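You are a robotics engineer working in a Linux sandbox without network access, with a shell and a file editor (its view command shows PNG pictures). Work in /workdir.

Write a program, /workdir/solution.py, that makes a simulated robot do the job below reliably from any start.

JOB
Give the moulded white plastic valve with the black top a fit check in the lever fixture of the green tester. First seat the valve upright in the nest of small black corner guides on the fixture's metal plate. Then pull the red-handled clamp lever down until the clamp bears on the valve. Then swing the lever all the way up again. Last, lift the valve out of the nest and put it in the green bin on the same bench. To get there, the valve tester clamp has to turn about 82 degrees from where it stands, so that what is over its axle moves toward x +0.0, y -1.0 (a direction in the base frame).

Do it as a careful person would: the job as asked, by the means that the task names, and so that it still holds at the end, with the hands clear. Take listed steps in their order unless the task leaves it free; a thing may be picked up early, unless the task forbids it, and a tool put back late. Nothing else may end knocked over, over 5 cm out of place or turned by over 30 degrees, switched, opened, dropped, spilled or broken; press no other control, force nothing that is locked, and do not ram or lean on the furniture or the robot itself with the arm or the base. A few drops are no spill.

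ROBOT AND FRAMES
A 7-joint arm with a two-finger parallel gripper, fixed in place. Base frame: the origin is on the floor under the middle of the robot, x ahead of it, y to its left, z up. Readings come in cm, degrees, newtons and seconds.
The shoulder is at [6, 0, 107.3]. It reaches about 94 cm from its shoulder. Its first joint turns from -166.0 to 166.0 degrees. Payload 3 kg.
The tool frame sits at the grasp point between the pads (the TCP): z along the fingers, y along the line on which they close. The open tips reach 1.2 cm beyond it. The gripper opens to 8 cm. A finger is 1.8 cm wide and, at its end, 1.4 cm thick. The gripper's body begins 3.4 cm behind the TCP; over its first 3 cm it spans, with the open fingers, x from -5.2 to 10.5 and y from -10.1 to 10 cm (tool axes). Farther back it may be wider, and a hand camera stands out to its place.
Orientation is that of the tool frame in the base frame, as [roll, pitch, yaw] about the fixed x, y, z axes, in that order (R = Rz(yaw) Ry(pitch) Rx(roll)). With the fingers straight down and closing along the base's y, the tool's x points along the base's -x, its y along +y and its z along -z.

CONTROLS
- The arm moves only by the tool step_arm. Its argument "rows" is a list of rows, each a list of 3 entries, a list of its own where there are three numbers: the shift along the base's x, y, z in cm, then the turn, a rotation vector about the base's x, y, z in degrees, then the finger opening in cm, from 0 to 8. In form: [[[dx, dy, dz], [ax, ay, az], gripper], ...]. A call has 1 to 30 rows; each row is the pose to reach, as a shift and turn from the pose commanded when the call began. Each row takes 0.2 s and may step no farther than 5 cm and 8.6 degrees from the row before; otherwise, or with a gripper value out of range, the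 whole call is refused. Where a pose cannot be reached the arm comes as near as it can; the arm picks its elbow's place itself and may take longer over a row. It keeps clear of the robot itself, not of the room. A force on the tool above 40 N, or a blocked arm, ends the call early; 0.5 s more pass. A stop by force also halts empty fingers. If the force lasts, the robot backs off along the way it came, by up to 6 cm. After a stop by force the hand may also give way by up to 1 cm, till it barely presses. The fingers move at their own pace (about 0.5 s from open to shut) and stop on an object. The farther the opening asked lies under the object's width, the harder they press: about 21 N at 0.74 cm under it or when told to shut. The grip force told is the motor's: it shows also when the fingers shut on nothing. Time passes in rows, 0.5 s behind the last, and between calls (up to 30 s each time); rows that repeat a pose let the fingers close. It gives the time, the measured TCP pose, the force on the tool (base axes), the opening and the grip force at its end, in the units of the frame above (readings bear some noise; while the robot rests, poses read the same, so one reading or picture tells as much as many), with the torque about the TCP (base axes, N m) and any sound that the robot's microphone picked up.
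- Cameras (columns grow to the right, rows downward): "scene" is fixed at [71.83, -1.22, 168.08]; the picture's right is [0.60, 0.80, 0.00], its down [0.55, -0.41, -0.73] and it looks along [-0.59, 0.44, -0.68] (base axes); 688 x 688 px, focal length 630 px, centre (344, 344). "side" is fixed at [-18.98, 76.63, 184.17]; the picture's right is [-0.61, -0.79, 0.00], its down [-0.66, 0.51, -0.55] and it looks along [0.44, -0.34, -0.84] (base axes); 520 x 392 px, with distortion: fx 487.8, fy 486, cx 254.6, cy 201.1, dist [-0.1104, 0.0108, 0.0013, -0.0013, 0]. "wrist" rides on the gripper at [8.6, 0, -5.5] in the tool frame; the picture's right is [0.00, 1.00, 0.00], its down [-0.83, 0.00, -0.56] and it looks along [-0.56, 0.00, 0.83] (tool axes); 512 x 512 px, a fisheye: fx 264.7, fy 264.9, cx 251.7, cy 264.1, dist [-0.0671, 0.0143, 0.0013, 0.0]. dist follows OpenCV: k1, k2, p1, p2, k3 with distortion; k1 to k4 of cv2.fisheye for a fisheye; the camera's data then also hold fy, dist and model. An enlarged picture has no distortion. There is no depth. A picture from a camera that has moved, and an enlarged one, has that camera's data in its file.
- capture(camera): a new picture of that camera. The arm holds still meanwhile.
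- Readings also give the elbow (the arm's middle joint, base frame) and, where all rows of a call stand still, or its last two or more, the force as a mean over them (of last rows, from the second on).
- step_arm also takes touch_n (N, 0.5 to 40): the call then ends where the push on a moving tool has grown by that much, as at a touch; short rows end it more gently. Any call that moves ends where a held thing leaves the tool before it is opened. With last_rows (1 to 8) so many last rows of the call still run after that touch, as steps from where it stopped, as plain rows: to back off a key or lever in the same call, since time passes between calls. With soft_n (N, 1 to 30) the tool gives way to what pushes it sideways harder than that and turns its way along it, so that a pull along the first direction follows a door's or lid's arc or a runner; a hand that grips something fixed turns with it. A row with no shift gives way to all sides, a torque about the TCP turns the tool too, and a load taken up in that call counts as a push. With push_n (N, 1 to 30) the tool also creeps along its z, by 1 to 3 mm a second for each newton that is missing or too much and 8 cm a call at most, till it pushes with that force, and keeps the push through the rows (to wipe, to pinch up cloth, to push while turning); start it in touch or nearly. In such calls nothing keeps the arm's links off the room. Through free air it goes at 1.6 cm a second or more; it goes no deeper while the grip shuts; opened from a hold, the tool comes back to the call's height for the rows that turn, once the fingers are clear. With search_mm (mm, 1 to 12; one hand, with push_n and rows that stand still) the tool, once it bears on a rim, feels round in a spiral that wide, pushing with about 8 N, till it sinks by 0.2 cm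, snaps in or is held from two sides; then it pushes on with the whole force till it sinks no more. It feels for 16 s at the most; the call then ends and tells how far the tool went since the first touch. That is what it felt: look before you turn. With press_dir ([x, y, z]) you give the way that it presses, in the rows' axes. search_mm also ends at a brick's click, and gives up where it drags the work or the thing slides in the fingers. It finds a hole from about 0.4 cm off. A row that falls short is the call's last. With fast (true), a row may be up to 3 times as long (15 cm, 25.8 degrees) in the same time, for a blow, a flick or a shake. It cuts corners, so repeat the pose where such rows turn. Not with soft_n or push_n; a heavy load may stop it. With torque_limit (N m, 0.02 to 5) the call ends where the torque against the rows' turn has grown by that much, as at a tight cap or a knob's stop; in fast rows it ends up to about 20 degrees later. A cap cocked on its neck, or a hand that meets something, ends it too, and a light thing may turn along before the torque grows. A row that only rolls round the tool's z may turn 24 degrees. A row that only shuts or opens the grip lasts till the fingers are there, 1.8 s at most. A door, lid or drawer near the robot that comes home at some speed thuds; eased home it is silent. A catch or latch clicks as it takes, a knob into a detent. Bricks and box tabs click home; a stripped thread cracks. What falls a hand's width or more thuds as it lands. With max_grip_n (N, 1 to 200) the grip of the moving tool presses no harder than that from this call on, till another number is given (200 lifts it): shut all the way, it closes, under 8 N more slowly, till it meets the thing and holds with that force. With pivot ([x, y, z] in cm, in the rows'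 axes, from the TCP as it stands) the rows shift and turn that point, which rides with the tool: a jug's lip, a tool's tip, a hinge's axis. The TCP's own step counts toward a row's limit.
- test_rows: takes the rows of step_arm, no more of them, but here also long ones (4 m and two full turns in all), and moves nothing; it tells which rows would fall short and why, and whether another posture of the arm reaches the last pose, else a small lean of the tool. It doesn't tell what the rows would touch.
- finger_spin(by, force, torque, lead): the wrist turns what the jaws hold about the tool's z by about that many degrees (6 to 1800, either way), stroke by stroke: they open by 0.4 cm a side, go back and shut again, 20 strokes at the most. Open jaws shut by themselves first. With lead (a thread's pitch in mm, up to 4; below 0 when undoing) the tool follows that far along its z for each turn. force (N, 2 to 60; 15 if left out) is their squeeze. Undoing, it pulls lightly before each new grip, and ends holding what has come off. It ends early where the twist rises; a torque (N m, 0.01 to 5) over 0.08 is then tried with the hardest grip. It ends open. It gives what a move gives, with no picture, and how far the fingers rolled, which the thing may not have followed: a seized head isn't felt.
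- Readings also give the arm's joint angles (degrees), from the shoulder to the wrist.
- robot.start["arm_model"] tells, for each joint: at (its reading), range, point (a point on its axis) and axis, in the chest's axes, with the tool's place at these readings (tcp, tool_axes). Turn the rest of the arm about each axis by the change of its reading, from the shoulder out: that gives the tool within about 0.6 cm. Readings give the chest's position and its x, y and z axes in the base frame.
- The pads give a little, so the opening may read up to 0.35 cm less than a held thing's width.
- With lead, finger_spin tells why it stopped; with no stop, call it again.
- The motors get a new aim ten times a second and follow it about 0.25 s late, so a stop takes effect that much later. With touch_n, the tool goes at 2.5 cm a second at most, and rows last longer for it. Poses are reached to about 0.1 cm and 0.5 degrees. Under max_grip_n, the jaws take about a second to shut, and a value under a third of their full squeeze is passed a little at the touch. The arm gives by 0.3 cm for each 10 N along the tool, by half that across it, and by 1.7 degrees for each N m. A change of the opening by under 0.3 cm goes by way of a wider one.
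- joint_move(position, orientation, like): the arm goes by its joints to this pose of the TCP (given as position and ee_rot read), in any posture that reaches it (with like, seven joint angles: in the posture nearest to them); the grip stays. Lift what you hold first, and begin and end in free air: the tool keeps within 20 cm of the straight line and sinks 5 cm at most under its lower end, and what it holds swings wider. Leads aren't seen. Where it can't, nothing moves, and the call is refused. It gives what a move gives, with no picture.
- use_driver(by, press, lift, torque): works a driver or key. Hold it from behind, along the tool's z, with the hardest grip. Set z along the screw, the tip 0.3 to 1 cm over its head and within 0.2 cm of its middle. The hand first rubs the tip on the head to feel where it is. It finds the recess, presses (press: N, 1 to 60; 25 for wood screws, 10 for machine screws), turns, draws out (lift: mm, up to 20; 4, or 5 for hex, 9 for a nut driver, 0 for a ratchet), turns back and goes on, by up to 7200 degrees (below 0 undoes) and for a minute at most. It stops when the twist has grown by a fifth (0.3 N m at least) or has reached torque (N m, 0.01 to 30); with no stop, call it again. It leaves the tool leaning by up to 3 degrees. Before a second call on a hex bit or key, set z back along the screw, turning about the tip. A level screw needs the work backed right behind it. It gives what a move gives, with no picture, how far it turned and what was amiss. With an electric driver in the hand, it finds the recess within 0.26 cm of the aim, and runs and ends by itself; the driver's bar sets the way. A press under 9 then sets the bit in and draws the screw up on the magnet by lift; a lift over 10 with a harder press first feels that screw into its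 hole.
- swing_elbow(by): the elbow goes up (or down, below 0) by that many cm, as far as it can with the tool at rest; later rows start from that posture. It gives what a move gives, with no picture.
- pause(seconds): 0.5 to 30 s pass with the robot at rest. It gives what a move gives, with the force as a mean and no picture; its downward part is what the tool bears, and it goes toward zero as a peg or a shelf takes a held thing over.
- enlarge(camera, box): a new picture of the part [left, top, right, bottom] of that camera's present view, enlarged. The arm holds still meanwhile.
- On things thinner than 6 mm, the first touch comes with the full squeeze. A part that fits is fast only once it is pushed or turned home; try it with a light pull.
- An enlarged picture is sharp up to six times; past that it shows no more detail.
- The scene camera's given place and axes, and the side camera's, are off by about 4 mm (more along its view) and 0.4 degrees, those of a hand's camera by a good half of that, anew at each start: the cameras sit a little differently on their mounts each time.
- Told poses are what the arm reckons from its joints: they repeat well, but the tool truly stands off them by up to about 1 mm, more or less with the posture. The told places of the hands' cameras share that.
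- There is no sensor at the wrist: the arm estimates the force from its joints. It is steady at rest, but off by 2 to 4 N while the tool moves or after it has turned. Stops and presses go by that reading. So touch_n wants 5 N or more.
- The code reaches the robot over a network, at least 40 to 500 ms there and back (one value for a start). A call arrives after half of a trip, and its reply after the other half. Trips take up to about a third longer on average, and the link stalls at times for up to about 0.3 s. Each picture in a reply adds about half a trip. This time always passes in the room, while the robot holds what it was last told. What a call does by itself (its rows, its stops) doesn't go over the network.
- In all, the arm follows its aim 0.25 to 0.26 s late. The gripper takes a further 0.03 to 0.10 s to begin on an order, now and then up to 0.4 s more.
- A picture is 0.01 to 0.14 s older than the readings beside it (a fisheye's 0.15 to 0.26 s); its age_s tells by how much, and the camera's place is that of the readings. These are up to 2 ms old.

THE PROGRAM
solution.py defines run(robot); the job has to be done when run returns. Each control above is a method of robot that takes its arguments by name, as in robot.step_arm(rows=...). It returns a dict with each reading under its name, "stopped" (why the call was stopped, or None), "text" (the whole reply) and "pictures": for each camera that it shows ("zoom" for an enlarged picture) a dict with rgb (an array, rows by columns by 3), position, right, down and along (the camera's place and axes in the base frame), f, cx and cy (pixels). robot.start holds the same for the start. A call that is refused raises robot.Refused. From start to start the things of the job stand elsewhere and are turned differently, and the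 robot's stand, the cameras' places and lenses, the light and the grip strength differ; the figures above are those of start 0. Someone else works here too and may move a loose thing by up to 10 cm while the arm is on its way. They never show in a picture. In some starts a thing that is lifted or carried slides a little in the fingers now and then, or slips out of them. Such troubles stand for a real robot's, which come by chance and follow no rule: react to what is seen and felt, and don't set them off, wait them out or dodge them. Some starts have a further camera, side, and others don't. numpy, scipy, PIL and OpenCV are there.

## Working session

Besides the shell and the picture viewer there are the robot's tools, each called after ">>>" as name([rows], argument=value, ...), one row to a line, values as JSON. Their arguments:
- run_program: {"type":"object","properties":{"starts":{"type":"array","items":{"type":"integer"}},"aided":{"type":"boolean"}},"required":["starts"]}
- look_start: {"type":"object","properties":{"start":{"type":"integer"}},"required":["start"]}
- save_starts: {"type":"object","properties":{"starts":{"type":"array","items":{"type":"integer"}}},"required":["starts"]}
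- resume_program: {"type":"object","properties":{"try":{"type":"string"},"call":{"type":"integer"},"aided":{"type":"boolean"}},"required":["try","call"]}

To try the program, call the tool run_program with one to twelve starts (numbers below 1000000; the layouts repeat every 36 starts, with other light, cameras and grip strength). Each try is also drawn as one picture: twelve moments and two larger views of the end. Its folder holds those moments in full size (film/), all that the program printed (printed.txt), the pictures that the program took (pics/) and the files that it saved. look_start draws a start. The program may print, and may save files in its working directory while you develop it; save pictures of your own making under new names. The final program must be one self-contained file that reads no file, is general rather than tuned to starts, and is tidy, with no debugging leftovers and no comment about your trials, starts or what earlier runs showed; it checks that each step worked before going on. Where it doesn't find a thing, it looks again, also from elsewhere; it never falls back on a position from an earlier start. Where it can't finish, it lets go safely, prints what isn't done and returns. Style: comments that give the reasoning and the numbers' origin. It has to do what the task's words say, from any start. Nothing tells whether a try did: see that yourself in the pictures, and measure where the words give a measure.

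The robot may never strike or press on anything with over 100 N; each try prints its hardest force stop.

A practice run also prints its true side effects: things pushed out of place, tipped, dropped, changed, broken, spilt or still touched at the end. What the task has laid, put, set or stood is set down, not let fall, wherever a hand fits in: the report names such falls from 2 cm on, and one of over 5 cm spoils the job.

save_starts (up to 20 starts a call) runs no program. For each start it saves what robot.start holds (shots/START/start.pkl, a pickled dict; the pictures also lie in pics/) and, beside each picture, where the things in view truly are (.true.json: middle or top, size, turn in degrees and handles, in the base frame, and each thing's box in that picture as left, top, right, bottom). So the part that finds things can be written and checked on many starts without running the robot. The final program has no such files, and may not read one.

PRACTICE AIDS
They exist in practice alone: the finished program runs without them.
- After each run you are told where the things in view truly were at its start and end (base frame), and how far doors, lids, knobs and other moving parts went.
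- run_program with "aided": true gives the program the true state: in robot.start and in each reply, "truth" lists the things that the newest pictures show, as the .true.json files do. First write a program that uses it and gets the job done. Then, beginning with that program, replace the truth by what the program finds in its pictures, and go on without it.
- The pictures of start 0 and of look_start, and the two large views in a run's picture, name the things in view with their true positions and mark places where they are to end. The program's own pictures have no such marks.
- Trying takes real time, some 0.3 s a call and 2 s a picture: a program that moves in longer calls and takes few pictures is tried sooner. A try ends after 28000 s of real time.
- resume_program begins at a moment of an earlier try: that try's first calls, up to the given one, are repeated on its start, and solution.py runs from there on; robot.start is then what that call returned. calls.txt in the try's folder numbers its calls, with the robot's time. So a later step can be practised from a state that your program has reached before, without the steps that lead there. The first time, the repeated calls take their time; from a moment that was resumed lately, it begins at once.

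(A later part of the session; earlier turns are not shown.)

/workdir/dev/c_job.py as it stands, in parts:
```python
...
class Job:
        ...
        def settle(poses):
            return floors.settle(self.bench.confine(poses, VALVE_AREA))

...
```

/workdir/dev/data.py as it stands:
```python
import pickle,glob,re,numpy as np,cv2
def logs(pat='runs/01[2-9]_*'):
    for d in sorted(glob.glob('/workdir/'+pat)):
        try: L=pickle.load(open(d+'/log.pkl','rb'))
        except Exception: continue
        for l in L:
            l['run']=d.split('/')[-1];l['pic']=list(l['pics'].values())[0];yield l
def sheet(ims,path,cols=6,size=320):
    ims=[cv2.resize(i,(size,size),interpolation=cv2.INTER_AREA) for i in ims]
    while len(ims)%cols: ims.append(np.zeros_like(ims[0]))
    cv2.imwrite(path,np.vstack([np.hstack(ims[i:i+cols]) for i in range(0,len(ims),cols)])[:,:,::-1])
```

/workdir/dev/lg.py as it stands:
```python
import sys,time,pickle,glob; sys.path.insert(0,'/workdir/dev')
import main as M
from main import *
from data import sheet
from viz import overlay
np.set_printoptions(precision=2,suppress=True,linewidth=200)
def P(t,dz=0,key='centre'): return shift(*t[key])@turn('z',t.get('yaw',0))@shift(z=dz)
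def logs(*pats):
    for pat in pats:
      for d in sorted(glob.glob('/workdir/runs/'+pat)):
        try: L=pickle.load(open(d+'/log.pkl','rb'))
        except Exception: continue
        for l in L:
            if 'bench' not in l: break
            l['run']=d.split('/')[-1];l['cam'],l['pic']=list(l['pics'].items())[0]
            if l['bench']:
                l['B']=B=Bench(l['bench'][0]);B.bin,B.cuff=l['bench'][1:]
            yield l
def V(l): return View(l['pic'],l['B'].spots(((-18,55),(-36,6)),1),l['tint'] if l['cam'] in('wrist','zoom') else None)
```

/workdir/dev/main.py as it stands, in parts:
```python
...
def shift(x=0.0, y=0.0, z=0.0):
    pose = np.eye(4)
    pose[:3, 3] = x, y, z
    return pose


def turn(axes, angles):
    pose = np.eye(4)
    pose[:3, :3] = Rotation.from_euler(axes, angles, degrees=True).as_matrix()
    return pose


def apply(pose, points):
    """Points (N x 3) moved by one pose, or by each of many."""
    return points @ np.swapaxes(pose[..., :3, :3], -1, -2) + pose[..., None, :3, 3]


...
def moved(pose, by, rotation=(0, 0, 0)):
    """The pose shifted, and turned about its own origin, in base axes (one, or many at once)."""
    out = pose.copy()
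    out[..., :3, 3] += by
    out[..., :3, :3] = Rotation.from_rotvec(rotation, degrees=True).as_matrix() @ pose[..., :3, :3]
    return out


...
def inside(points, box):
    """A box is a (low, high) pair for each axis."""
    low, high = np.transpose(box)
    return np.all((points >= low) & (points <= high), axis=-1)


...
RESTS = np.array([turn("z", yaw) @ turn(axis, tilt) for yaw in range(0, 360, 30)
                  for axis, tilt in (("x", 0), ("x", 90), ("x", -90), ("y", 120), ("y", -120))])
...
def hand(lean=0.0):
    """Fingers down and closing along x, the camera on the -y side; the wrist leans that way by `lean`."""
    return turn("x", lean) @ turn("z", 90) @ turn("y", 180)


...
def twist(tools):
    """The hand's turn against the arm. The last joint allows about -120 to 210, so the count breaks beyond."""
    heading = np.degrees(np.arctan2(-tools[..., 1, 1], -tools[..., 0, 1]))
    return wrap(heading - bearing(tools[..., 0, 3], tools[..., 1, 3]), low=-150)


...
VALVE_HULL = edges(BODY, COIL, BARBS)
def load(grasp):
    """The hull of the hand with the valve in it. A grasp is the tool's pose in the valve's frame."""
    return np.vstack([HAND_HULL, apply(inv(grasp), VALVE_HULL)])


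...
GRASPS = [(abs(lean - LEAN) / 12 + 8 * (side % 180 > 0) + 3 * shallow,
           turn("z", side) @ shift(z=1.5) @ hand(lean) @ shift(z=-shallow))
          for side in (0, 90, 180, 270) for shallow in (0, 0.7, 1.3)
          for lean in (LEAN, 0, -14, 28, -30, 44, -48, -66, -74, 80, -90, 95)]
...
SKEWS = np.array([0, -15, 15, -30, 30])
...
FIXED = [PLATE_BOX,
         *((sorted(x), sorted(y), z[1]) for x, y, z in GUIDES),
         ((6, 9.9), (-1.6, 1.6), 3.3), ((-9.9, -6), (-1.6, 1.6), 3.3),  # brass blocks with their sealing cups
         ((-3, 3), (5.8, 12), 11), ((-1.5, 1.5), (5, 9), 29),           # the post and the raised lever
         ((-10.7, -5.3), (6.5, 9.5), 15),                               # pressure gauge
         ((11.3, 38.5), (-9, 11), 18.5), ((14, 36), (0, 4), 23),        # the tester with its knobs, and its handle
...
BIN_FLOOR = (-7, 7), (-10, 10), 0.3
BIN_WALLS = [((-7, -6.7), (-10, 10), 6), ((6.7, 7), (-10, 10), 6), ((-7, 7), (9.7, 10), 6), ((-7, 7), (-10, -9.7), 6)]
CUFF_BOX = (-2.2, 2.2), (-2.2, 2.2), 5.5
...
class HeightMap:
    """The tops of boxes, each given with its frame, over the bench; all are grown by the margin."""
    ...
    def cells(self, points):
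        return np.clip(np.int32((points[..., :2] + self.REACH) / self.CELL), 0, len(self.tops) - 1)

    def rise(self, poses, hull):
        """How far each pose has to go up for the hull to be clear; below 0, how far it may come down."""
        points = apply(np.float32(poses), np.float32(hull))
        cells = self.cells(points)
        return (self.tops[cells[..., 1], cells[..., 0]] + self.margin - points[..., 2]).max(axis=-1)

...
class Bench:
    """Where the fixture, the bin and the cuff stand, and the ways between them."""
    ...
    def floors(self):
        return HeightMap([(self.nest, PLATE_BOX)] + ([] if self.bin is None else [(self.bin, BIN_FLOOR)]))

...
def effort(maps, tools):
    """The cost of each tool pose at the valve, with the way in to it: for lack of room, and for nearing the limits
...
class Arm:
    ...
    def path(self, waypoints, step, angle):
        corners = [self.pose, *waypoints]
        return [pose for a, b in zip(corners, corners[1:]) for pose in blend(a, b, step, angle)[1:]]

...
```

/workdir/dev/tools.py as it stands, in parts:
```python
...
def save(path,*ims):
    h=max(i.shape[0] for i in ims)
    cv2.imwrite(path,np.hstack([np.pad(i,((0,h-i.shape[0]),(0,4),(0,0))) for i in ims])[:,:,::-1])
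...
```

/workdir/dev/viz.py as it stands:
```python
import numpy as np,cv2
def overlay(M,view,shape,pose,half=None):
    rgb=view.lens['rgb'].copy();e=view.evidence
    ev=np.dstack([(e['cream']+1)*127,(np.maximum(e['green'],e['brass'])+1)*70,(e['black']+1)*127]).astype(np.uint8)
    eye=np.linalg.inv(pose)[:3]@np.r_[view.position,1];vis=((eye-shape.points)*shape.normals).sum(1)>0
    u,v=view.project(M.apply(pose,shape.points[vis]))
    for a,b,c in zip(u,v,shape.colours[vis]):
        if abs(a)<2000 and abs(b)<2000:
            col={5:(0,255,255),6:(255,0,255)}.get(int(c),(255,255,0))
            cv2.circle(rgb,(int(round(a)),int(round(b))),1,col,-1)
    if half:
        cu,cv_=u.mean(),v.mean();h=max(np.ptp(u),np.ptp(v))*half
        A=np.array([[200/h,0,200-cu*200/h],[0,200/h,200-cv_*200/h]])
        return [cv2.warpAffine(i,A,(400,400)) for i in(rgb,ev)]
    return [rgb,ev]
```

>>> run_program(starts=[567890,800070,53,54,55,56,57,58,59,60], aided=true)

```text
start 567890: the program ran to its end; ended at 243 s after 113 calls; force stops 0; side effects: none; picture: runs/027_start567890/film.png
truly, at the start (base frame, cm): solenoid valve middle [14.6, 30.1, 88.3], turned -129.0 degrees; valve tester nest top [20.0, 63.0, 87.0], turned 0.0 degrees; valve tester clamp middle [20.0, 69.5, 106.8], turned to 85.0 degrees (shut -3.0, open 85.0); parts bin middle [68.9, 45.9, 88.0], turned 150.0 degrees; hose cuff middle [12.8, 38.0, 87.7], turned 90.0 degrees; valve tester left sealing cup middle [13.0, 63.0, 88.7], slid to -0.0 (shut 0.0, open 2.6)
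truly, at the end (base frame, cm): solenoid valve middle [69.1, 46.1, 88.6], turned -31.0 degrees; valve tester nest top [20.0, 63.0, 87.0], turned 0.0 degrees; valve tester clamp middle [20.0, 69.5, 106.8], turned to 85.0 degrees (shut -3.0, open 85.0); parts bin middle [68.9, 45.9, 88.0], turned 150.0 degrees; valve tester start button middle [52.3, 55.4, 95.0], slid to -0.0 (shut 0.0, open 0.4); valve tester air dial middle [44.5, 54.9, 95.0], turned to 0.0 degrees (shut 0.0, open 120.0); valve tester power switch middle [36.7, 54.9, 95.0], turned to 90.0 degrees (shut 0.0, open 90.0)
truly, parts that move: valve tester clamp turns from -3 (shut) to 85 (open) degrees: 85 at the start, -0.7 to 85 on the way, 85 at the end; valve tester left sealing cup slides from 0 (shut) to 26 (open) mm: -0 at the start, -0 to -0 on the way, -0 at the end; valve tester power switch turns from 0 (shut) to 90 (open) degrees: 90 at the start, 90 to 90 on the way, 90 at the end; valve tester air dial turns from 0 (shut) to 120 (open) degrees: 0 at the start, 0 to 0 on the way, 0 at the end; valve tester right sealing cup slides from 0 (shut) to 26 (open) mm: -0 at the start, -0 to -0 on the way, -0 at the end; valve tester start button slides from 0 (shut) to 4 (open) mm: -0 at the start, -0 to -0 on the way, -0 at the end; valve bench top drawer slides from 0 (shut) to 382 (open) mm: 0 at the start, 0 to 0 on the way, 0 at the end; valve bench middle drawer slides from 0 (shut) to 382 (open) mm: 0 at the start, 0 to 0 on the way, 0 at the end

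start 800070: the program ran to its end; ended at 218 s after 105 calls; force stops 0; side effects: none; picture: runs/027_start800070/film.png
truly, at the start (base frame, cm): solenoid valve middle [28.9, 36.8, 88.3], turned -102.0 degrees; valve tester nest top [20.0, 63.0, 87.0], turned 0.0 degrees; valve tester clamp middle [20.0, 69.5, 106.8], turned to 85.0 degrees (shut -3.0, open 85.0); parts bin middle [57.0, 39.8, 88.0], turned 26.0 degrees
truly, at the end (base frame, cm): solenoid valve middle [57.1, 39.5, 88.6], turned 126.0 degrees; valve tester nest top [20.0, 63.0, 87.0], turned 0.0 degrees; valve tester clamp middle [20.0, 69.5, 106.8], turned to 85.0 degrees (shut -3.0, open 85.0); parts bin middle [57.0, 39.8, 88.0], turned 26.0 degrees; valve tester start button middle [52.3, 55.4, 95.0], slid to -0.0 (shut 0.0, open 0.4); valve tester air dial middle [44.5, 54.9, 95.0], turned to 0.0 degrees (shut 0.0, open 120.0); valve tester power switch middle [36.7, 54.9, 95.0], turned to 90.0 degrees (shut 0.0, open 90.0); valve tester right sealing cup middle [27.0, 63.0, 88.7], slid to -0.0 (shut 0.0, open 2.6)
truly, parts that move: valve tester clamp turns from -3 (shut) to 85 (open) degrees: 85 at the start, -0.7 to 85 on the way, 85 at the end; valve tester power switch turns from 0 (shut) to 90 (open) degrees: 90 at the start, 90 to 90 on the way, 90 at the end; valve tester air dial turns from 0 (shut) to 120 (open) degrees: 0 at the start, 0 to 0 on the way, 0 at the end; valve tester start button slides from 0 (shut) to 4 (open) mm: -0 at the start, -0 to -0 on the way, -0 at the end; valve tester right sealing cup slides from 0 (shut) to 26 (open) mm: -0 at the start, -0 to -0 on the way, -0 at the end; valve tester left sealing cup slides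 from 0 (shut) to 26 (open) mm: -0 at the start, -0 to -0 on the way, -0 at the end

start 53: the program ran to its end; ended at 209 s after 106 calls; force stops 0; side effects: none; picture: runs/027_start53/film.png
truly, at the start (base frame, cm): solenoid valve middle [22.1, 29.3, 88.3], turned -20.0 degrees; valve tester nest top [20.0, 63.0, 87.0], turned 0.0 degrees; valve tester clamp middle [20.0, 69.5, 106.8], turned to 85.0 degrees (shut -3.0, open 85.0); parts bin middle [39.8, 45.1, 88.0], turned 3.0 degrees
truly, at the end (base frame, cm): solenoid valve middle [39.5, 44.9, 88.6], turned -177.0 degrees; valve tester nest top [20.0, 63.0, 87.0], turned 0.0 degrees; valve tester clamp middle [20.0, 69.5, 106.8], turned to 85.0 degrees (shut -3.0, open 85.0); parts bin middle [39.8, 45.1, 88.0], turned 3.0 degrees; valve tester power switch middle [36.7, 54.9, 95.0], turned to 90.0 degrees (shut 0.0, open 90.0); valve tester air dial middle [44.5, 54.9, 95.0], turned to 0.0 degrees (shut 0.0, open 120.0); hose cuff middle [12.0, 38.0, 87.7], turned 90.0 degrees; valve tester start button middle [52.3, 55.4, 95.0], slid to -0.0 (shut 0.0, open 0.4); valve tester right sealing cup middle [27.0, 63.0, 88.7], slid to -0.0 (shut 0.0, open 2.6); valve tester left sealing cup middle [13.0, 63.0, 88.7], slid to -0.0 (shut 0.0, open 2.6)
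truly, parts that move: valve tester clamp turns from -3 (shut) to 85 (open) degrees: 85 at the start, -0.7 to 85 on the way, 85 at the end; valve tester power switch turns from 0 (shut) to 90 (open) degrees: 90 at the start, 90 to 90 on the way, 90 at the end; valve tester air dial turns from 0 (shut) to 120 (open) degrees: 0 at the start, 0 to 0 on the way, 0 at the end; valve tester right sealing cup slides from 0 (shut) to 26 (open) mm: -0 at the start, -0 to -0 on the way, -0 at the end; valve tester start button slides from 0 (shut) to 4 (open) mm: -0 at the start, -0 to -0 on the way, -0 at the end; valve tester left sealing cup slides from 0 (shut) to 26 (open) mm: -0 at the start, -0 to -0 on the way, -0 at the end; valve bench top drawer slides from 0 (shut) to 382 (open) mm: 0 at the start, 0 to 0 on the way, 0 at the end; valve bench middle drawer slides from 0 (shut) to 382 (open) mm: 0 at the start, 0 to 0 on the way, 0 at the end

start 54: the program ran to its end; ended at 233 s after 99 calls; force stops 0; side effects: solenoid valve was let fall 5 cm into its place; picture: runs/027_start54/film.png
truly, at the start (base frame, cm): solenoid valve middle [9.7, 38.9, 88.3], turned -122.0 degrees; valve tester nest top [20.0, 63.0, 87.0], turned 0.0 degrees; valve tester clamp middle [20.0, 69.5, 106.8], turned to 85.0 degrees (shut -3.0, open 85.0); parts bin middle [37.7, 36.7, 88.0], turned 164.0 degrees; hose cuff middle [2.6, 38.0, 87.7], turned 90.0 degrees
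truly, at the end (base frame, cm): solenoid valve middle [24.7, 47.9, 86.7], turned -57.0 degrees; valve tester nest top [20.0, 63.0, 87.0], turned 0.0 degrees; valve tester clamp middle [20.0, 69.5, 106.8], turned to 85.0 degrees (shut -3.0, open 85.0); parts bin middle [37.7, 36.7, 88.0], turned 164.0 degrees; hose cuff middle [2.6, 38.0, 87.7], turned 90.0 degrees; valve tester power switch middle [36.7, 54.9, 95.0], turned to 90.0 degrees (shut 0.0, open 90.0); valve tester left sealing cup middle [13.0, 63.0, 88.7], slid to -0.0 (shut 0.0, open 2.6); valve tester right sealing cup middle [27.0, 63.0, 88.7], slid to -0.0 (shut 0.0, open 2.6); valve tester air dial middle [44.5, 54.9, 95.0], turned to 0.0 degrees (shut 0.0, open 120.0); valve tester start button middle [52.3, 55.4, 95.0], slid to -0.0 (shut 0.0, open 0.4)
truly, parts that move: valve tester clamp turns from -3 (shut) to 85 (open) degrees: 85 at the start, 85 to 85 on the way, 85 at the end; valve tester power switch turns from 0 (shut) to 90 (open) degrees: 90 at the start, 90 to 90 on the way, 90 at the end; valve tester air dial turns from 0 (shut) to 120 (open) degrees: 0 at the start, 0 to 0 on the way, 0 at the end; valve tester start button slides from 0 (shut) to 4 (open) mm: -0 at the start, -0 to -0 on the way, -0 at the end; valve tester right sealing cup slides from 0 (shut) to 26 (open) mm: -0 at the start, -0 to -0 on the way, -0 at the end; valve tester left sealing cup slides from 0 (shut) to 26 (open) mm: -0 at the start, -0 to -0 on the way, -0 at the end; valve bench top drawer slides from 0 (shut) to 382 (open) mm: 0 at the start, 0 to 0 on the way, 0 at the end; valve bench middle drawer slides from 0 (shut) to 382 (open) mm: 0 at the start, 0 to 0 on the way, 0 at the end
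.00 [ -6.1 -14.8   6.9] ya [-1.4 -2.3 -2.6]
   71 STOP stopped in row 10: the held thing left the tool; the command [15.  53.8 94.1]
   71 carry False 0.00 [-4.7 -9.6  7.1] yaw - [-0.3 -1.4 -0.3]
   71 carry False 0.00 [-4.7 -9.6  7.1] yaw - [-0.3 -1.4 -0.3]
   71 carry False 0.00 [-4.7 -9.6  7.1] yaw - [-0.3 -1.4 -0.3]
   78 valve [0.67, 0.67] [ -6.9 -19.   -0.4] yaw -158 tilt 90 err [-0.2  0.3] 0 ttilt 90
   78 grasp ('side -0 lean 44 at [-0.  -0.5  2. ]', -118, 'skew', 30) 2
   91 valve [0.6, 0.59] [ -6.4 -19.4  -0.4] yaw -158 tilt 90 err [ 0.3 -0.1] 1 ttilt 90
  115 held [0.33, 0.76] fit [1.6 0.4 2.6] side -0 lean 47 at true [1.9 0.3 2.6] 42 tcp [ -2.1 -11.1   6.4]  ADOPTED
  121 STOP stopped in row 10: the held thing left the tool; the command [18.4 55.3 94.2]
  121 carry False 0.00 [-1.3 -8.1  7.3] yaw - [-0.5  5.9  0.8]
  121 carry False 0.00 [-1.3 -8.1  7.3] yaw - [-0.5  5.9  0.8]
  121 carry False 0.00 [-1.3 -8.1  7.3] yaw - [-0.5  5.9  0.8]
  128 valve [0.7, 0.72] [-0.7 -8.4  1.6] yaw -58 tilt 90 err [-0.2  0.4] -1 ttilt 90
  128 grasp ('side -0 lean 80 at [-0.  -0.7  1.6]', -43, 'skew', 0) 180
  139 valve [0.81, 0.82] [-0.5 -8.4  1.6] yaw -57 tilt 90 err [0.1 0.4] -0 ttilt 90
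  152 STOP stopped in row 10: the held thing left the tool; the command [26.6 45.9 92.1]
  152 carry False 0.00 [  6.9 -17.5   5.1] ya [ 0.4  0.1 -1.4]
  152 carry False 0.00 [  6.9 -17.5   5.1] ya [ 0.4  0.1 -1.4]
  152 carry False 0.00 [  6.9 -17.5   5.1] ya [ 0.4  0.1 -1.4]
  159 valve [0.64, 0.65] [  4.8 -15.1  -0.4] yaw -57 tilt 90 err [-0.2  0.4] 0 ttilt 90
  159 valve [0.63, 0.64] [  4.8 -15.1  -0.4] yaw -57 tilt 90 err [-0.2  0.5] 1 ttilt 90
  173 valve [0.66, 0.66, 0.68] [  4.6 -15.1  -0.4] yaw -56 tilt 90 err [-0.4  0.4] 1 ttilt 90
  182 valve [0.68, 0.68, 0.69] [  4.8 -15.   -0.4] yaw -58 tilt 90 err [-0.2  0.5] -1 ttilt 90
  191 valve [0.64, 0.64, 0.65] [  4.8 -15.   -0.4] yaw -58 tilt 90 err [-0.2  0.5] -1 ttilt 90
  202 valve [0.65, 0.65] [  4.8 -15.   -0.4] yaw -58 tilt 90 err [-0.2  0.5] -1 ttilt 90
  212 valve [0.65, 0.65, 0.66] [  4.7 -15.1  -0.4] yaw -56 tilt 90 err [-0.3  0.4] 1 ttilt 90
  222 valve [0.64, 0.64, 0.65] [  4.8 -15.   -0.4] yaw -58 tilt 90 err [-0.2  0.5] -1 ttilt 90
  232 valve [0.65, 0.65, 0.67] [  4.8 -15.   -0.4] yaw -58 tilt 90 err [-0.2  0.5] -1 ttilt 90
Stopped: the hand cannot take the valve, or cannot get it to its place. Not done: seat the valve in the nest; pull the clamp down on it; swing the lever up; put the valve in the bin.

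start 55: the program ran to its end; ended at 217 s after 113 calls; force stops 0; side effects: none; picture: runs/027_start55/film.png
truly, at the start (base frame, cm): solenoid valve middle [18.0, 29.2, 88.3], turned -19.0 degrees; valve tester nest top [20.0, 63.0, 87.0], turned 0.0 degrees; valve tester clamp middle [20.0, 69.5, 106.8], turned to 85.0 degrees (shut -3.0, open 85.0); parts bin middle [60.1, 43.1, 88.0], turned -40.0 degrees
truly, at the end (base frame, cm): solenoid valve middle [59.6, 42.9, 88.6], turned 140.0 degrees; valve tester nest top [20.0, 63.0, 87.0], turned 0.0 degrees; valve tester clamp middle [20.0, 69.5, 106.8], turned to 85.0 degrees (shut -3.0, open 85.0); parts bin middle [60.1, 43.1, 88.0], turned -40.0 degrees; valve tester start button middle [52.3, 55.4, 95.0], slid to -0.0 (shut 0.0, open 0.4); valve tester air dial middle [44.5, 54.9, 95.0], turned to 0.0 degrees (shut 0.0, open 120.0); valve tester power switch middle [36.7, 54.9, 95.0], turned to 90.0 degrees (shut 0.0, open 90.0); valve tester right sealing cup middle [27.0, 63.0, 88.7], slid to -0.0 (shut 0.0, open 2.6)
truly, parts that move: valve tester clamp turns from -3 (shut) to 85 (open) degrees: 85 at the start, -0.7 to 85 on the way, 85 at the end; valve tester power switch turns from 0 (shut) to 90 (open) degrees: 90 at the start, 90 to 90 on the way, 90 at the end; valve tester air dial turns from 0 (shut) to 120 (open) degrees: 0 at the start, 0 to 0 on the way, 0 at the end; valve tester start button slides from 0 (shut) to 4 (open) mm: -0 at the start, -0 to -0 on the way, -0 at the end; valve tester right sealing cup slides from 0 (shut) to 26 (open) mm: -0 at the start, -0 to -0 on the way, -0 at the end; valve tester left sealing cup slides from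 0 (shut) to 26 (open) mm: -0 at the start, -0 to -0 on the way, -0 at the end; valve bench top drawer slides from 0 (shut) to 382 (open) mm: 0 at the start, 0 to 0 on the way, 0 at the end; valve bench middle drawer slides from 0 (shut) to 382 (open) mm: 0 at the start, 0 to 0 on the way, 0 at the end

start 56: the program ran to its end; ended at 183 s after 94 calls; force stops 0; side effects: none; picture: runs/027_start56/film.png
truly, at the start (base frame, cm): solenoid valve middle [20.6, 35.7, 88.3], turned -16.0 degrees; valve tester nest top [20.0, 63.0, 87.0], turned 0.0 degrees; valve tester clamp middle [20.0, 69.5, 106.8], turned to 85.0 degrees (shut -3.0, open 85.0); parts bin middle [42.4, 41.2, 88.0], turned -85.0 degrees; valve tester power switch middle [36.7, 54.9, 95.0], turned to 90.0 degrees (shut 0.0, open 90.0)
truly, at the end (base frame, cm): solenoid valve middle [41.9, 41.1, 88.6], turned -26.0 degrees; valve tester nest top [20.0, 63.0, 87.0], turned 0.0 degrees; valve tester clamp middle [20.0, 69.5, 106.8], turned to 85.0 degrees (shut -3.0, open 85.0); parts bin middle [42.4, 41.2, 88.0], turned -85.0 degrees; valve tester start button middle [52.3, 55.4, 95.0], slid to -0.0 (shut 0.0, open 0.4); valve tester air dial middle [44.5, 54.9, 95.0], turned to 0.0 degrees (shut 0.0, open 120.0); valve tester power switch middle [36.7, 54.9, 95.0], turned to 90.0 degrees (shut 0.0, open 90.0); valve tester right sealing cup middle [27.0, 63.0, 88.7], slid to -0.0 (shut 0.0, open 2.6)
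truly, parts that move: valve tester clamp turns from -3 (shut) to 85 (open) degrees: 85 at the start, -0.7 to 85 on the way, 85 at the end; valve tester power switch turns from 0 (shut) to 90 (open) degrees: 90 at the start, 90 to 90 on the way, 90 at the end; valve tester air dial turns from 0 (shut) to 120 (open) degrees: 0 at the start, 0 to 0 on the way, 0 at the end; valve tester right sealing cup slides from 0 (shut) to 26 (open) mm: -0 at the start, -0 to -0 on the way, -0 at the end; valve tester start button slides from 0 (shut) to 4 (open) mm: -0 at the start, -0 to -0 on the way, -0 at the end; valve tester left sealing cup slides from 0 (shut) to 26 (open) mm: -0 at the start, -0 to -0 on the way, -0 at the end; valve bench middle drawer slides from 0 (shut) to 382 (open) mm: 0 at the start, 0 to 0 on the way, 0 at the end
  101 SHORT [ 58.  -2.  17. 138.  16.  22. -28.]  [-0.   0.5  0.7]

start 57: the program ran to its end; ended at 219 s after 99 calls; force stops 0; side effects: none; picture: runs/027_start57/film.png
truly, at the start (base frame, cm): solenoid valve middle [7.6, 29.4, 88.3], turned 117.0 degrees; valve tester nest top [25.0, 63.0, 87.0], turned 0.0 degrees; valve tester clamp middle [25.0, 69.5, 106.8], turned to 85.0 degrees (shut -3.0, open 85.0); parts bin middle [43.8, 38.4, 88.0], turned 110.0 degrees; hose cuff middle [6.8, 38.0, 87.7], turned 90.0 degrees
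truly, at the end (base frame, cm): solenoid valve middle [44.3, 38.2, 88.6], turned -10.0 degrees; valve tester nest top [25.0, 63.0, 87.0], turned 0.0 degrees; valve tester clamp middle [25.0, 69.5, 106.8], turned to 85.0 degrees (shut -3.0, open 85.0); parts bin middle [43.8, 38.4, 88.0], turned 110.0 degrees; valve tester power switch middle [41.7, 54.9, 95.0], turned to 90.0 degrees (shut 0.0, open 90.0); valve tester air dial middle [49.5, 54.9, 95.0], turned to 0.0 degrees (shut 0.0, open 120.0); valve tester start button middle [57.3, 55.4, 95.0], slid to -0.0 (shut 0.0, open 0.4); valve tester right sealing cup middle [32.0, 63.0, 88.7], slid to -0.0 (shut 0.0, open 2.6); valve tester left sealing cup middle [18.0, 63.0, 88.7], slid to -0.0 (shut 0.0, open 2.6); hose cuff middle [6.8, 38.0, 87.7], turned 90.0 degrees
truly, parts that move: valve tester clamp turns from -3 (shut) to 85 (open) degrees: 85 at the start, -0.7 to 85 on the way, 85 at the end; valve tester power switch turns from 0 (shut) to 90 (open) degrees: 90 at the start, 90 to 90 on the way, 90 at the end; valve tester air dial turns from 0 (shut) to 120 (open) degrees: 0 at the start, 0 to 0 on the way, 0 at the end; valve tester right sealing cup slides from 0 (shut) to 26 (open) mm: -0 at the start, -0 to -0 on the way, -0 at the end; valve tester start button slides from 0 (shut) to 4 (open) mm: -0 at the start, -0 to -0 on the way, -0 at the end; valve tester left sealing cup slides from 0 (shut) to 26 (open) mm: -0 at the start, -0 to -0 on the way, -0 at the end; valve bench top drawer slides from 0 (shut) to 382 (open) mm: 0 at the start, 0 to 0 on the way, 0 at the end; valve bench middle drawer slides from 0 (shut) to 382 (open) mm: 0 at the start, 0 to 0 on the way, 0 at the end

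start 58: the program ran to its end; ended at 205 s after 100 calls; force stops 0; side effects: none; picture: runs/027_start58/film.png
truly, at the start (base frame, cm): solenoid valve middle [33.2, 36.2, 88.3], turned -155.0 degrees; valve tester nest top [25.0, 63.0, 87.0], turned 0.0 degrees; valve tester clamp middle [25.0, 69.5, 106.8], turned to 85.0 degrees (shut -3.0, open 85.0); parts bin middle [51.5, 42.9, 88.0], turned -169.0 degrees
truly, at the end (base frame, cm): solenoid valve middle [51.3, 42.9, 88.6], turned 130.0 degrees; valve tester nest top [25.0, 63.0, 87.0], turned 0.0 degrees; valve tester clamp middle [25.0, 69.5, 106.8], turned to 85.0 degrees (shut -3.0, open 85.0); parts bin middle [51.5, 42.9, 88.0], turned -169.0 degrees; valve tester start button middle [57.3, 55.4, 95.0], slid to -0.0 (shut 0.0, open 0.4); valve tester air dial middle [49.5, 54.9, 95.0], turned to 0.0 degrees (shut 0.0, open 120.0); valve tester power switch middle [41.7, 54.9, 95.0], turned to 90.0 degrees (shut 0.0, open 90.0); hose cuff middle [22.7, 38.0, 87.7], turned 90.0 degrees
truly, parts that move: valve tester clamp turns from -3 (shut) to 85 (open) degrees: 85 at the start, -0.7 to 85 on the way, 85 at the end; valve tester power switch turns from 0 (shut) to 90 (open) degrees: 90 at the start, 90 to 90 on the way, 90 at the end; valve tester air dial turns from 0 (shut) to 120 (open) degrees: 0 at the start, 0 to 0 on the way, 0 at the end; valve tester right sealing cup slides from 0 (shut) to 26 (open) mm: -0 at the start, -0 to -0 on the way, -0 at the end; valve tester left sealing cup slides from 0 (shut) to 26 (open) mm: -0 at the start, -0 to -0 on the way, -0 at the end; valve tester start button slides from 0 (shut) to 4 (open) mm: -0 at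 the start, -0 to -0 on the way, -0 at the end; valve bench top drawer slides from 0 (shut) to 382 (open) mm: 0 at the start, 0 to 0 on the way, 0 at the end; valve bench middle drawer slides from 0 (shut) to 382 (open) mm: 0 at the start, 0 to 0 on the way, 0 at the end
  110 SHORT [ 71.   0.  -0. 135.  19.  24. -36.]  [-0.   0.3  0.7]

start 59: the program ran to its end; ended at 187 s after 94 calls; force stops 0; side effects: none; picture: runs/027_start59/film.png
truly, at the start (base frame, cm): solenoid valve middle [11.0, 45.9, 88.3], turned 113.0 degrees; valve tester nest top [44.6, 58.7, 87.0], turned -45.0 degrees; valve tester clamp middle [49.1, 63.2, 106.8], turned to 85.0 degrees (shut -3.0, open 85.0); parts bin middle [32.5, 35.7, 88.0], turned -32.0 degrees; valve tester power switch middle [50.6, 41.1, 95.0], turned to 90.0 degrees (shut 0.0, open 90.0); valve tester air dial middle [56.2, 35.6, 95.0], turned to 0.0 degrees (shut 0.0, open 120.0); valve tester start button middle [62.0, 30.5, 95.0], slid to -0.0 (shut 0.0, open 0.4)
truly, at the end (base frame, cm): solenoid valve middle [32.0, 35.5, 88.6], turned 148.0 degrees; valve tester nest top [44.6, 58.7, 87.0], turned -45.0 degrees; valve tester clamp middle [49.1, 63.2, 106.8], turned to 85.0 degrees (shut -3.0, open 85.0); parts bin middle [32.5, 35.7, 88.0], turned -32.0 degrees; valve tester power switch middle [50.6, 41.1, 95.0], turned to 90.0 degrees (shut 0.0, open 90.0); valve tester air dial middle [56.2, 35.6, 95.0], turned to 0.0 degrees (shut 0.0, open 120.0); valve tester start button middle [62.0, 30.5, 95.0], slid to -0.0 (shut 0.0, open 0.4); valve tester right sealing cup middle [49.5, 53.7, 88.7], slid to -0.0 (shut 0.0, open 2.6); valve tester left sealing cup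 middle [39.6, 63.6, 88.7], slid to -0.0 (shut 0.0, open 2.6); hose cuff middle [14.5, 53.4, 87.7], turned 45.0 degrees
truly, parts that move: valve tester clamp turns from -3 (shut) to 85 (open) degrees: 85 at the start, -0.7 to 85 on the way, 85 at the end; valve tester power switch turns from 0 (shut) to 90 (open) degrees: 90 at the start, 90 to 90 on the way, 90 at the end; valve tester air dial turns from 0 (shut) to 120 (open) degrees: 0 at the start, 0 to 0 on the way, 0 at the end; valve tester start button slides from 0 (shut) to 4 (open) mm: -0 at the start, -0 to -0 on the way, -0 at the end; valve tester right sealing cup slides from 0 (shut) to 26 (open) mm: -0 at the start, -0 to -0 on the way, -0 at the end; valve tester left sealing cup slides from 0 (shut) to 26 (open) mm: -0 at the start, -0 to -0 on the way, -0 at the end; valve bench top drawer slides from 0 (shut) to 382 (open) mm: 0 at the start, 0 to 0 on the way, 0 at the end; valve bench middle drawer slides from 0 (shut) to 382 (open) mm: 0 at the start, 0 to 0 on the way, 0 at the end
  147 pick False 6.01 [ 26.  27.  36. 103. -26.  43.  26.] 0.00

start 60: the program ran to its end; ended at 207 s after 100 calls; force stops 0; side effects: none; picture: runs/027_start60/film.png
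truly, at the start (base frame, cm): solenoid valve middle [28.0, 43.4, 88.3], turned 37.0 degrees; valve tester nest top [20.0, 68.0, 87.0], turned 0.0 degrees; valve tester clamp middle [20.0, 74.5, 106.8], turned to 85.0 degrees (shut -3.0, open 85.0); parts bin middle [54.8, 40.8, 88.0], turned 55.0 degrees
truly, at the end (base frame, cm): solenoid valve middle [54.0, 41.2, 88.6], turned -45.0 degrees; valve tester nest top [20.0, 68.0, 87.0], turned 0.0 degrees; valve tester clamp middle [20.0, 74.5, 106.8], turned to 85.0 degrees (shut -3.0, open 85.0); parts bin middle [54.8, 40.8, 88.0], turned 55.0 degrees; valve tester start button middle [52.3, 60.4, 95.0], slid to -0.0 (shut 0.0, open 0.4); valve tester air dial middle [44.5, 59.9, 95.0], turned to 0.0 degrees (shut 0.0, open 120.0); valve tester power switch middle [36.7, 59.9, 95.0], turned to 90.0 degrees (shut 0.0, open 90.0)
truly, parts that move: valve tester clamp turns from -3 (shut) to 85 (open) degrees: 85 at the start, -0.7 to 85 on the way, 85 at the end; valve tester power switch turns from 0 (shut) to 90 (open) degrees: 90 at the start, 90 to 90 on the way, 90 at the end; valve tester air dial turns from 0 (shut) to 120 (open) degrees: 0 at the start, 0 to 0 on the way, 0 at the end; valve tester start button slides from 0 (shut) to 4 (open) mm: -0 at the start, -0 to -0 on the way, -0 at the end; valve tester right sealing cup slides from 0 (shut) to 26 (open) mm: -0 at the start, -0 to -0 on the way, -0 at the end; valve tester left sealing cup slides from 0 (shut) to 26 (open) mm: -0 at the start, -0 to -0 on the way, -0 at the end; valve bench top drawer slides from 0 (shut) to 382 (open) mm: 0 at the start, 0 to 0 on the way, 0 at the end; valve bench middle drawer slides from 0 (shut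) to 382 (open) mm: 0 at the start, 0 to 0 on the way, 0 at the end
```

```bash
cd /workdir && cut -c1-200 runs/027_start54/trace.txt | grep -v "joints" | uniq | sed -n 3,62p
```

```text
   23 loose [0.95, 0.95, 0.99, 0.99] bin [ 17.5 -26.2  -2. ] yaw 164 tilt 0 err [-0.4  0.6] 0 cuff [-18.1 -24.8] 
   23 valve [0.79, 0.79] [-10.3 -24.1   1.3] yaw -122 tilt 0 err [-0.2  0.3] 0
   23 grasp ('side 180 lean 14 at [0.  0.  1.5]', 63, 'skew', 0) 2
   33 valve [0.75, 0.75] [-10.8 -24.3   1.3] yaw -120 tilt 0 err [-0.8  0.1] 2
   42 pick True 3.19 [ 81. -14.   2. 160.  26.  32. -89.] 0.00
   45 STOP stopped in row 10: the held thing left the tool; the command [13.6 48.6 93.9]
   45 carry False 0.00 [ -6.1 -14.8   6.9] ya [-1.4 -2.3 -2.6]
   51 loose [0.93, 0.94, 0.99, 0.99] bin [ 17.2 -26.1  -2. ] yaw 164 tilt 0 err [-0.8  0.7] 0 cuff [-17.8 -24.8] 
   51 valve [0.78, 0.79] [ -9.9 -19.4   1.3] yaw -117 tilt 0 err [-0.3  0.5] 1
   51 grasp ('side 180 lean 14 at [0.  0.  1.5]', 68, 'skew', 0) 2
   59 valve [0.79, 0.79] [-10.3 -19.7   1.3] yaw -117 tilt 0 err [-0.7  0.2] 1
   68 pick True 3.19 [ 84.  -7.  -1. 151.  24.  33. -90.] 0.00
   71 STOP stopped in row 10: the held thing left the tool; the command [15.  53.8 94.1]
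   71 carry False 0.00 [-4.7 -9.6  7.1] yaw - [-0.3 -1.4 -0.3]
   78 loose [0.93, 0.93, 0.99, 0.99] bin [ 17.2 -26.1  -2. ] yaw 164 tilt 0 err [-0.7  0.7] 0 cuff [-17.5 -24.9] 
   78 valve [0.67, 0.67] [ -6.9 -19.   -0.4] yaw -158 tilt 90 err [-0.2  0.3] 0 ttilt 90
   78 grasp ('side -0 lean 44 at [-0.  -0.5  2. ]', -118, 'skew', 30) 2
   91 valve [0.6, 0.59] [ -6.4 -19.4  -0.4] yaw -158 tilt 90 err [ 0.3 -0.1] 1 ttilt 90
  100 pick True 3.29 [ 60.  -0.   6. 152.  75.  47.  40.] 0.00
  103 held [0.21, 0.57] fit [1.6 0.3 2.5] side -0 lean 43 at true [1.9 0.3 2.5] 74 tcp [ -3.7 -18.4   3.8]  
  109 held [0.26, 0.66] fit [1.6 0.4 2.5] side -0 lean 44 at true [1.9 0.3 2.6] 58 tcp [ -2.9 -14.8   4.7]  
  115 held [0.33, 0.76] fit [1.6 0.4 2.6] side -0 lean 47 at true [1.9 0.3 2.6] 42 tcp [ -2.1 -11.1   6.4]  ADOPTED
  121 STOP stopped in row 10: the held thing left the tool; the command [18.4 55.3 94.2]
  121 carry False 0.00 [-1.3 -8.1  7.3] yaw - [-0.5  5.9  0.8]
  128 loose [0.95, 0.95, 0.99, 0.99] bin [ 17.6 -26.2  -2. ] yaw 164 tilt 0 err [-0.4  0.6] -0 cuff [-17.9 -24.9] 
  128 valve [0.7, 0.72] [-0.7 -8.4  1.6] yaw -58 tilt 90 err [-0.2  0.4] -1 ttilt 90
  128 grasp False 2
  128 grasp False 180
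  128 grasp ('side -0 lean 80 at [-0.  -0.7  1.6]', -43, 'skew', 0) 180
  139 valve [0.81, 0.82] [-0.5 -8.4  1.6] yaw -57 tilt 90 err [0.1 0.4] -0 ttilt 90
  148 pick True 3.24 [ 76.  20.  -3. 113.   9.  55.  35.] 0.00
  152 STOP stopped in row 10: the held thing left the tool; the command [26.6 45.9 92.1]
  152 carry False 0.00 [  6.9 -17.5   5.1] ya [ 0.4  0.1 -1.4]
  159 loose [0.95, 0.95, 0.99, 0.99] bin [ 17.5 -26.2  -2. ] yaw 164 tilt 0 err [-0.4  0.5] 0 cuff [-18.  -24.9] 
  159 valve [0.64, 0.65] [  4.8 -15.1  -0.4] yaw -57 tilt 90 err [-0.2  0.4] 0 ttilt 90
  159 grasp False 2
  159 grasp False 180
  159 loose [0.95, 0.95, 0.99, 0.99] bin [ 17.5 -26.2  -2. ] yaw 164 tilt 0 err [-0.4  0.6] 0 cuff [-17.9 -24.9] 
  159 valve [0.63, 0.64] [  4.8 -15.1  -0.4] yaw -57 tilt 90 err [-0.2  0.5] 1 ttilt 90
  159 grasp False 2
  159 grasp False 180
  173 loose [0.94, 0.94, 0.99, 0.99] bin [ 17.2 -26.1  -2. ] yaw 164 tilt 0 err [-0.7  0.7] 0 cuff [-17.6 -24.9] 
  173 valve [0.66, 0.66, 0.68] [  4.6 -15.1  -0.4] yaw -56 tilt 90 err [-0.4  0.4] 1 ttilt 90
  173 grasp False 2
  173 grasp False 180
  182 loose [0.95, 0.96, 0.99, 0.99] bin [ 17.7 -26.1  -2. ] yaw 164 tilt 0 err [-0.3  0.7] -0 cuff [-17.7 -24.8] 
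  182 valve [0.68, 0.68, 0.69] [  4.8 -15.   -0.4] yaw -58 tilt 90 err [-0.2  0.5] -1 ttilt 90
  182 grasp False 2
  182 grasp False 180
  191 loose [0.94, 0.94, 0.99, 0.99] bin [ 17.2 -26.1  -2. ] yaw 164 tilt 0 err [-0.8  0.7] 0 cuff [-17.6 -24.9] 
  191 valve [0.64, 0.64, 0.65] [  4.8 -15.   -0.4] yaw -58 tilt 90 err [-0.2  0.5] -1 ttilt 90
  191 grasp False 2
  191 grasp False 180
  202 loose [0.94, 0.95, 0.99, 0.99] bin [ 17.6 -26.1  -2. ] yaw 165 tilt 0 err [-0.4  0.6] 1 cuff [-17.7 -25.1] 
  202 valve [0.65, 0.65] [  4.8 -15.   -0.4] yaw -58 tilt 90 err [-0.2  0.5] -1 ttilt 90
  202 grasp False 2
  202 grasp False 180
  212 loose [0.93, 0.93, 0.99, 0.99] bin [ 17.2 -26.1  -2. ] yaw 164 tilt 0 err [-0.7  0.7] 0 cuff [-17.9 -24.7] 
  212 valve [0.65, 0.65, 0.66] [  4.7 -15.1  -0.4] yaw -56 tilt 90 err [-0.3  0.4] 1 ttilt 90
  212 grasp False 2
```

View /workdir/runs/027_start54/film.png

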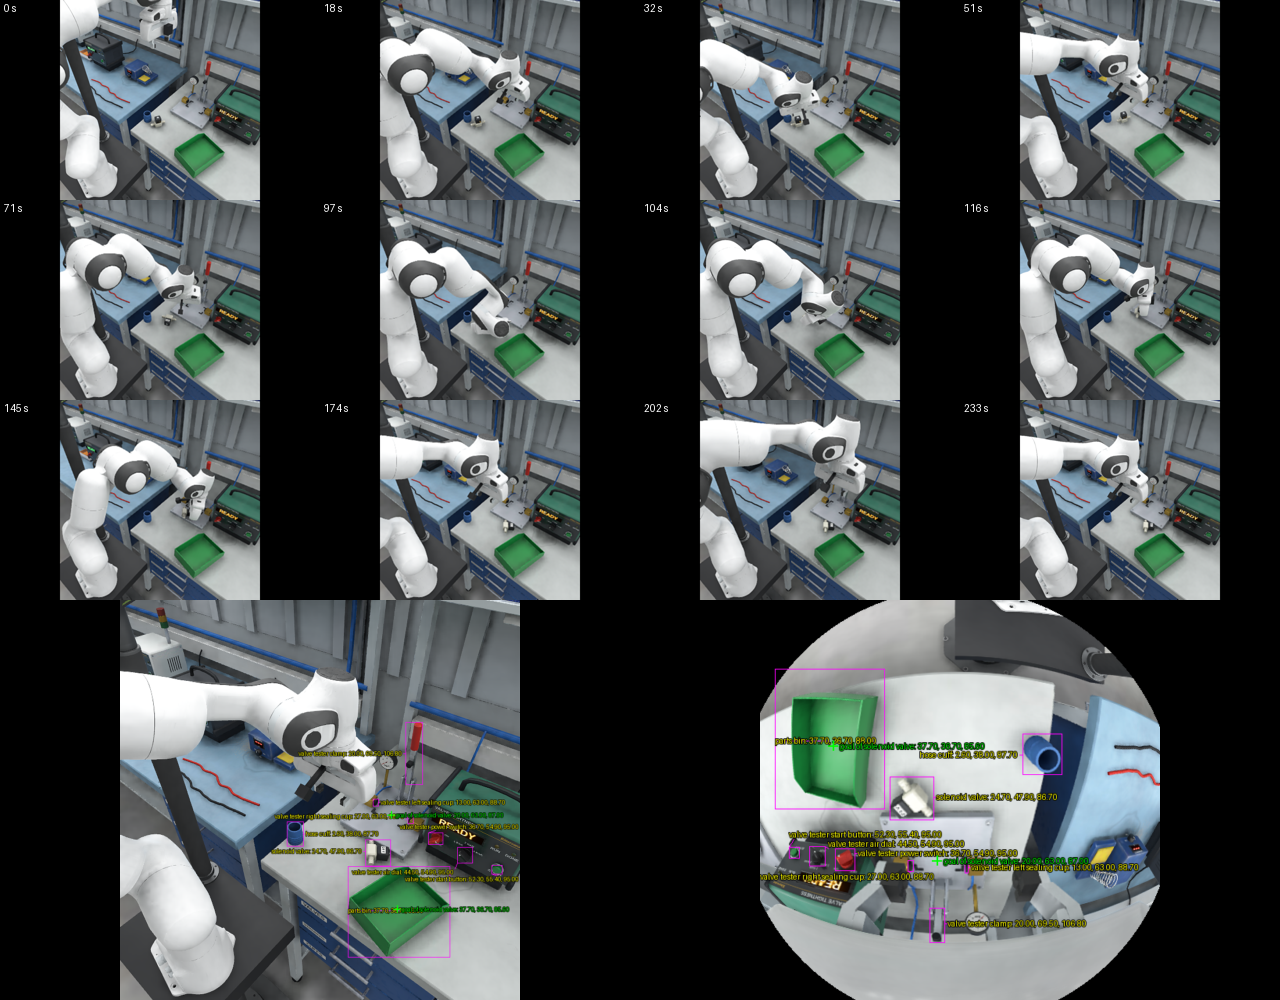

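```bash
cd /workdir/dev && cat > e22.py <<'E'
from lg import *
import os
if not os.path.exists('benches.pkl'):
    Bs={}
    for l in logs('02[1457]_*'):
        if l['bench'] and l['B'].bin is not None and l['B'].cuff is not None: Bs[l['run']]=l['bench']
    pickle.dump(list(Bs.values()),open('benches.pkl','wb'))
benches=pickle.load(open('benches.pkl','rb'))
def cases(n=150,seed=0):
    rnd=np.random.default_rng(seed)
    for b in benches:
        B=Bench(b[0]);B.bin,B.cuff=b[1:]
        boxes=[(B.nest,x) for x in FIXED]+[(B.bin,x) for x in (BIN_FLOOR,*BIN_WALLS)]+[(B.cuff,CUFF_BOX)]
        H=HeightMap(boxes);F=B.floors()
        bx=(inv(B.nest)@B.bin)[0,3]
        vs=np.array([B.nest@shift(rnd.uniform(-14,bx+4),rnd.uniform(-33,0))@turn('z',rnd.uniform(0,360))@RESTS[rnd.integers(3)] for _ in range(n)])
        vs=F.settle(vs); c=F.cells(vs[:,:3,3]); under=F.tops[c[:,1],c[:,0]]
        low=apply(vs,VALVE_HULL)[...,2].min(1)
        yield B,vs[(H.rise(vs,VALVE_HULL)<.01)&(abs(low-under)<.1)]
def cover(maps,vs,grasps,skews=SKEWS):
    ok=np.zeros(len(vs),bool)
    for c,g in grasps:
        for s in skews:
            i=np.where(~ok)[0]
            if len(i):
                p=moved(vs[i]@g,0,(0,0,s)); t=twist(p)
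                ok[i]=np.isfinite(effort(maps,p))&(t>-125)
    return ok
if __name__=='__main__':
    more=[(0,g@shift(z=-.6)) for c,g in GRASPS[24:36]+GRASPS[96:108]]
    more=[(0,turn('z',s)@shift(z=1.5)@hand(l)@shift(z=-1.85)) for s in (0,180) for l in (80,-74,-90,90,95,-100)]
    length=[(0,turn('x',r)@shift(y=0)@turn('z',s)@hand(l)@shift(z=-d)) for r in (90,-90) for s in (90,270) for l in (0,14,-14,-30,28) for d in (0,.9,1.85)]
    out=[]
    for B,vs in cases():
        maps=B.maps();a=cover(maps,vs,GRASPS)
        m2=B.maps()
        m2[-1].margin=.2
        b=a.copy();b[~a]=cover(m2,vs[~a],GRASPS+more)
        c=b.copy();c[~b]=cover(m2,vs[~b],[(0,g) for _,g in length],[0]) if (~b).any() else []
        l=inv(B.nest)@vs;inb=inside((inv(B.bin)@vs)[:,:2,3],BIN_FLOOR[:2])
        out+=list(np.c_[l[:,:2,3],l[:,2,2]>.9,inb,a,b,c])
    R=np.array(out);np.save('R22.npy',R)
    for name,m in (('upright',(R[:,2]==1)&(R[:,3]==0)),('lying',(R[:,2]==0)&(R[:,3]==0)),('upright in bin',(R[:,2]==1)&(R[:,3]==1)),('lying in bin',(R[:,2]==0)&(R[:,3]==1))):
        print(name,m.sum(),1-R[m,4:].mean(0))
    print(R[(R[:,5]==0)&(R[:,3]==0)][:40,[0,1,2,6]].round().tolist())
E
timeout 570 python e22.py
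```

```text
upright 997 [0.01 0.01 0.01]
lying 1870 [0.15 0.11 0.05]
upright in bin 125 [0.08 0.08 0.08]
lying in bin 179 [0.42 0.32 0.21]
[[19.0, -16.0, 0.0, 1.0], [45.0, -6.0, 1.0, 0.0], [22.0, -13.0, 0.0, 0.0], [25.0, -17.0, 0.0, 1.0], [25.0, -13.0, 0.0, 0.0], [26.0, -14.0, 0.0, 0.0], [24.0, -17.0, 0.0, 0.0], [18.0, -17.0, 0.0, 1.0], [31.0, -15.0, 0.0, 0.0], [-12.0, -27.0, 0.0, 1.0], [14.0, -17.0, 0.0, 1.0], [20.0, -13.0, 0.0, 0.0], [23.0, -14.0, 0.0, 0.0], [22.0, -21.0, 0.0, 1.0], [9.0, -23.0, 0.0, 1.0], [-10.0, -5.0, 0.0, 1.0], [-1.0, -2.0, 0.0, 1.0], [-2.0, -2.0, 0.0, 0.0], [9.0, -11.0, 0.0, 1.0], [6.0, -29.0, 0.0, 1.0], [31.0, -13.0, 0.0, 0.0], [22.0, -18.0, 0.0, 1.0], [22.0, -13.0, 0.0, 0.0], [26.0, -15.0, 0.0, 0.0], [7.0, -7.0, 0.0, 1.0], [6.0, -12.0, 0.0, 1.0], [10.0, -15.0, 0.0, 0.0], [14.0, -15.0, 0.0, 1.0], [1.0, -1.0, 0.0, 0.0], [-0.0, -0.0, 0.0, 1.0], [15.0, -17.0, 0.0, 0.0], [16.0, -14.0, 0.0, 0.0], [-7.0, -21.0, 0.0, 1.0], [5.0, -9.0, 0.0, 1.0], [7.0, -16.0, 0.0, 1.0], [1.0, -4.0, 0.0, 0.0], [29.0, -16.0, 0.0, 0.0], [44.0, -2.0, 1.0, 0.0], [46.0, -6.0, 0.0, 0.0], [46.0, -10.0, 0.0, 0.0]]
```

```bash
cd /workdir/dev && cat > e23.py <<'E'
from e22 import *
shal=[(0,turn('z',s)@shift(z=1.5)@hand(l)@shift(z=-1.85)) for s in (0,180) for l in (80,-74,-90,90,95,-100)]
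def barbs(leans,ds): return [(0,turn('z',s)@shift(3.2,0,-1.9)@turn('z',l)@turn('x',r)@turn('z',f)@hand()@shift(z=-d)) for s in (0,180) for r in (90,-90) for f in (90,270) for l0 in leans for l in [l0*np.sign(r)] for d in ds]
g=barbs([30],[0])
for _,x in g: print(x[:3,2],x[:3,1],x[:3,3])
out=[]
for B,vs in cases(80):
    vs=vs[vs[:,2,2]<.9]
    maps=B.maps();a=cover(maps,vs,GRASPS)
    m2=B.maps();m2[-1].margin=.2
    cols=[a]
    for mp,G,sk in ((maps,barbs([0],[0]),SKEWS),(maps,barbs([0,30],[0,.8]),SKEWS),(maps,barbs([0,25,50],[0,.8]),SKEWS),(m2,barbs([0,30],[0,.8])+shal+GRASPS,SKEWS),(m2,barbs([0,30],[0,.8])+shal+GRASPS,[0,15,-15,30,-30,45,-45])):
        b=a.copy();b[~a]=cover(mp,vs[~a],G,sk);cols.append(b)
    l=inv(B.nest)@vs;inb=inside((inv(B.bin)@vs)[:,:2,3],BIN_FLOOR[:2])
    out+=list(np.c_[l[:,:2,3],inb,np.array(cols).T])
R=np.array(out)
for name,m in (('lying',R[:,2]==0),('lying in bin',R[:,2]==1)):
    print(name,m.sum(),(1-R[m,3:].mean(0))*100)
print(R[(R[:,7]==0)&(R[:,2]==0)][:40,[0,1]].round().tolist())
E
timeout 570 python e23.py
```

```text
[-0.5   0.87 -0.  ] [-0. -0. -1.] [ 3.2  0.  -1.9]
[-0.5   0.87 -0.  ] [0. 0. 1.] [ 3.2  0.  -1.9]
[-0.5  -0.87 -0.  ] [-0.  0.  1.] [ 3.2  0.  -1.9]
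[-0.5  -0.87 -0.  ] [ 0. -0. -1.] [ 3.2  0.  -1.9]
[ 0.5  -0.87 -0.  ] [ 0.  0. -1.] [-3.2  0.  -1.9]
[ 0.5  -0.87 -0.  ] [-0. -0.  1.] [-3.2  0.  -1.9]
[ 0.5   0.87 -0.  ] [ 0. -0.  1.] [-3.2  0.  -1.9]
[ 0.5   0.87 -0.  ] [-0.  0. -1.] [-3.2  0.  -1.9]
lying 956 [14.02  5.02  3.56  3.35  2.72  2.09]
lying in bin 106 [46.23 46.23 46.23 46.23 38.68 29.25]
[[28.0, -15.0], [26.0, -15.0], [30.0, -13.0], [25.0, -14.0], [-2.0, -0.0], [16.0, -15.0], [22.0, -17.0], [22.0, -17.0], [43.0, -5.0], [8.0, -8.0], [23.0, -12.0], [18.0, -17.0], [21.0, -15.0], [21.0, -15.0], [14.0, -13.0], [25.0, -18.0], [22.0, -12.0], [7.0, -6.0], [-7.0, -30.0], [21.0, -14.0], [8.0, -16.0], [-1.0, -1.0], [-3.0, -16.0], [21.0, -14.0], [24.0, -16.0], [24.0, -17.0]]
```

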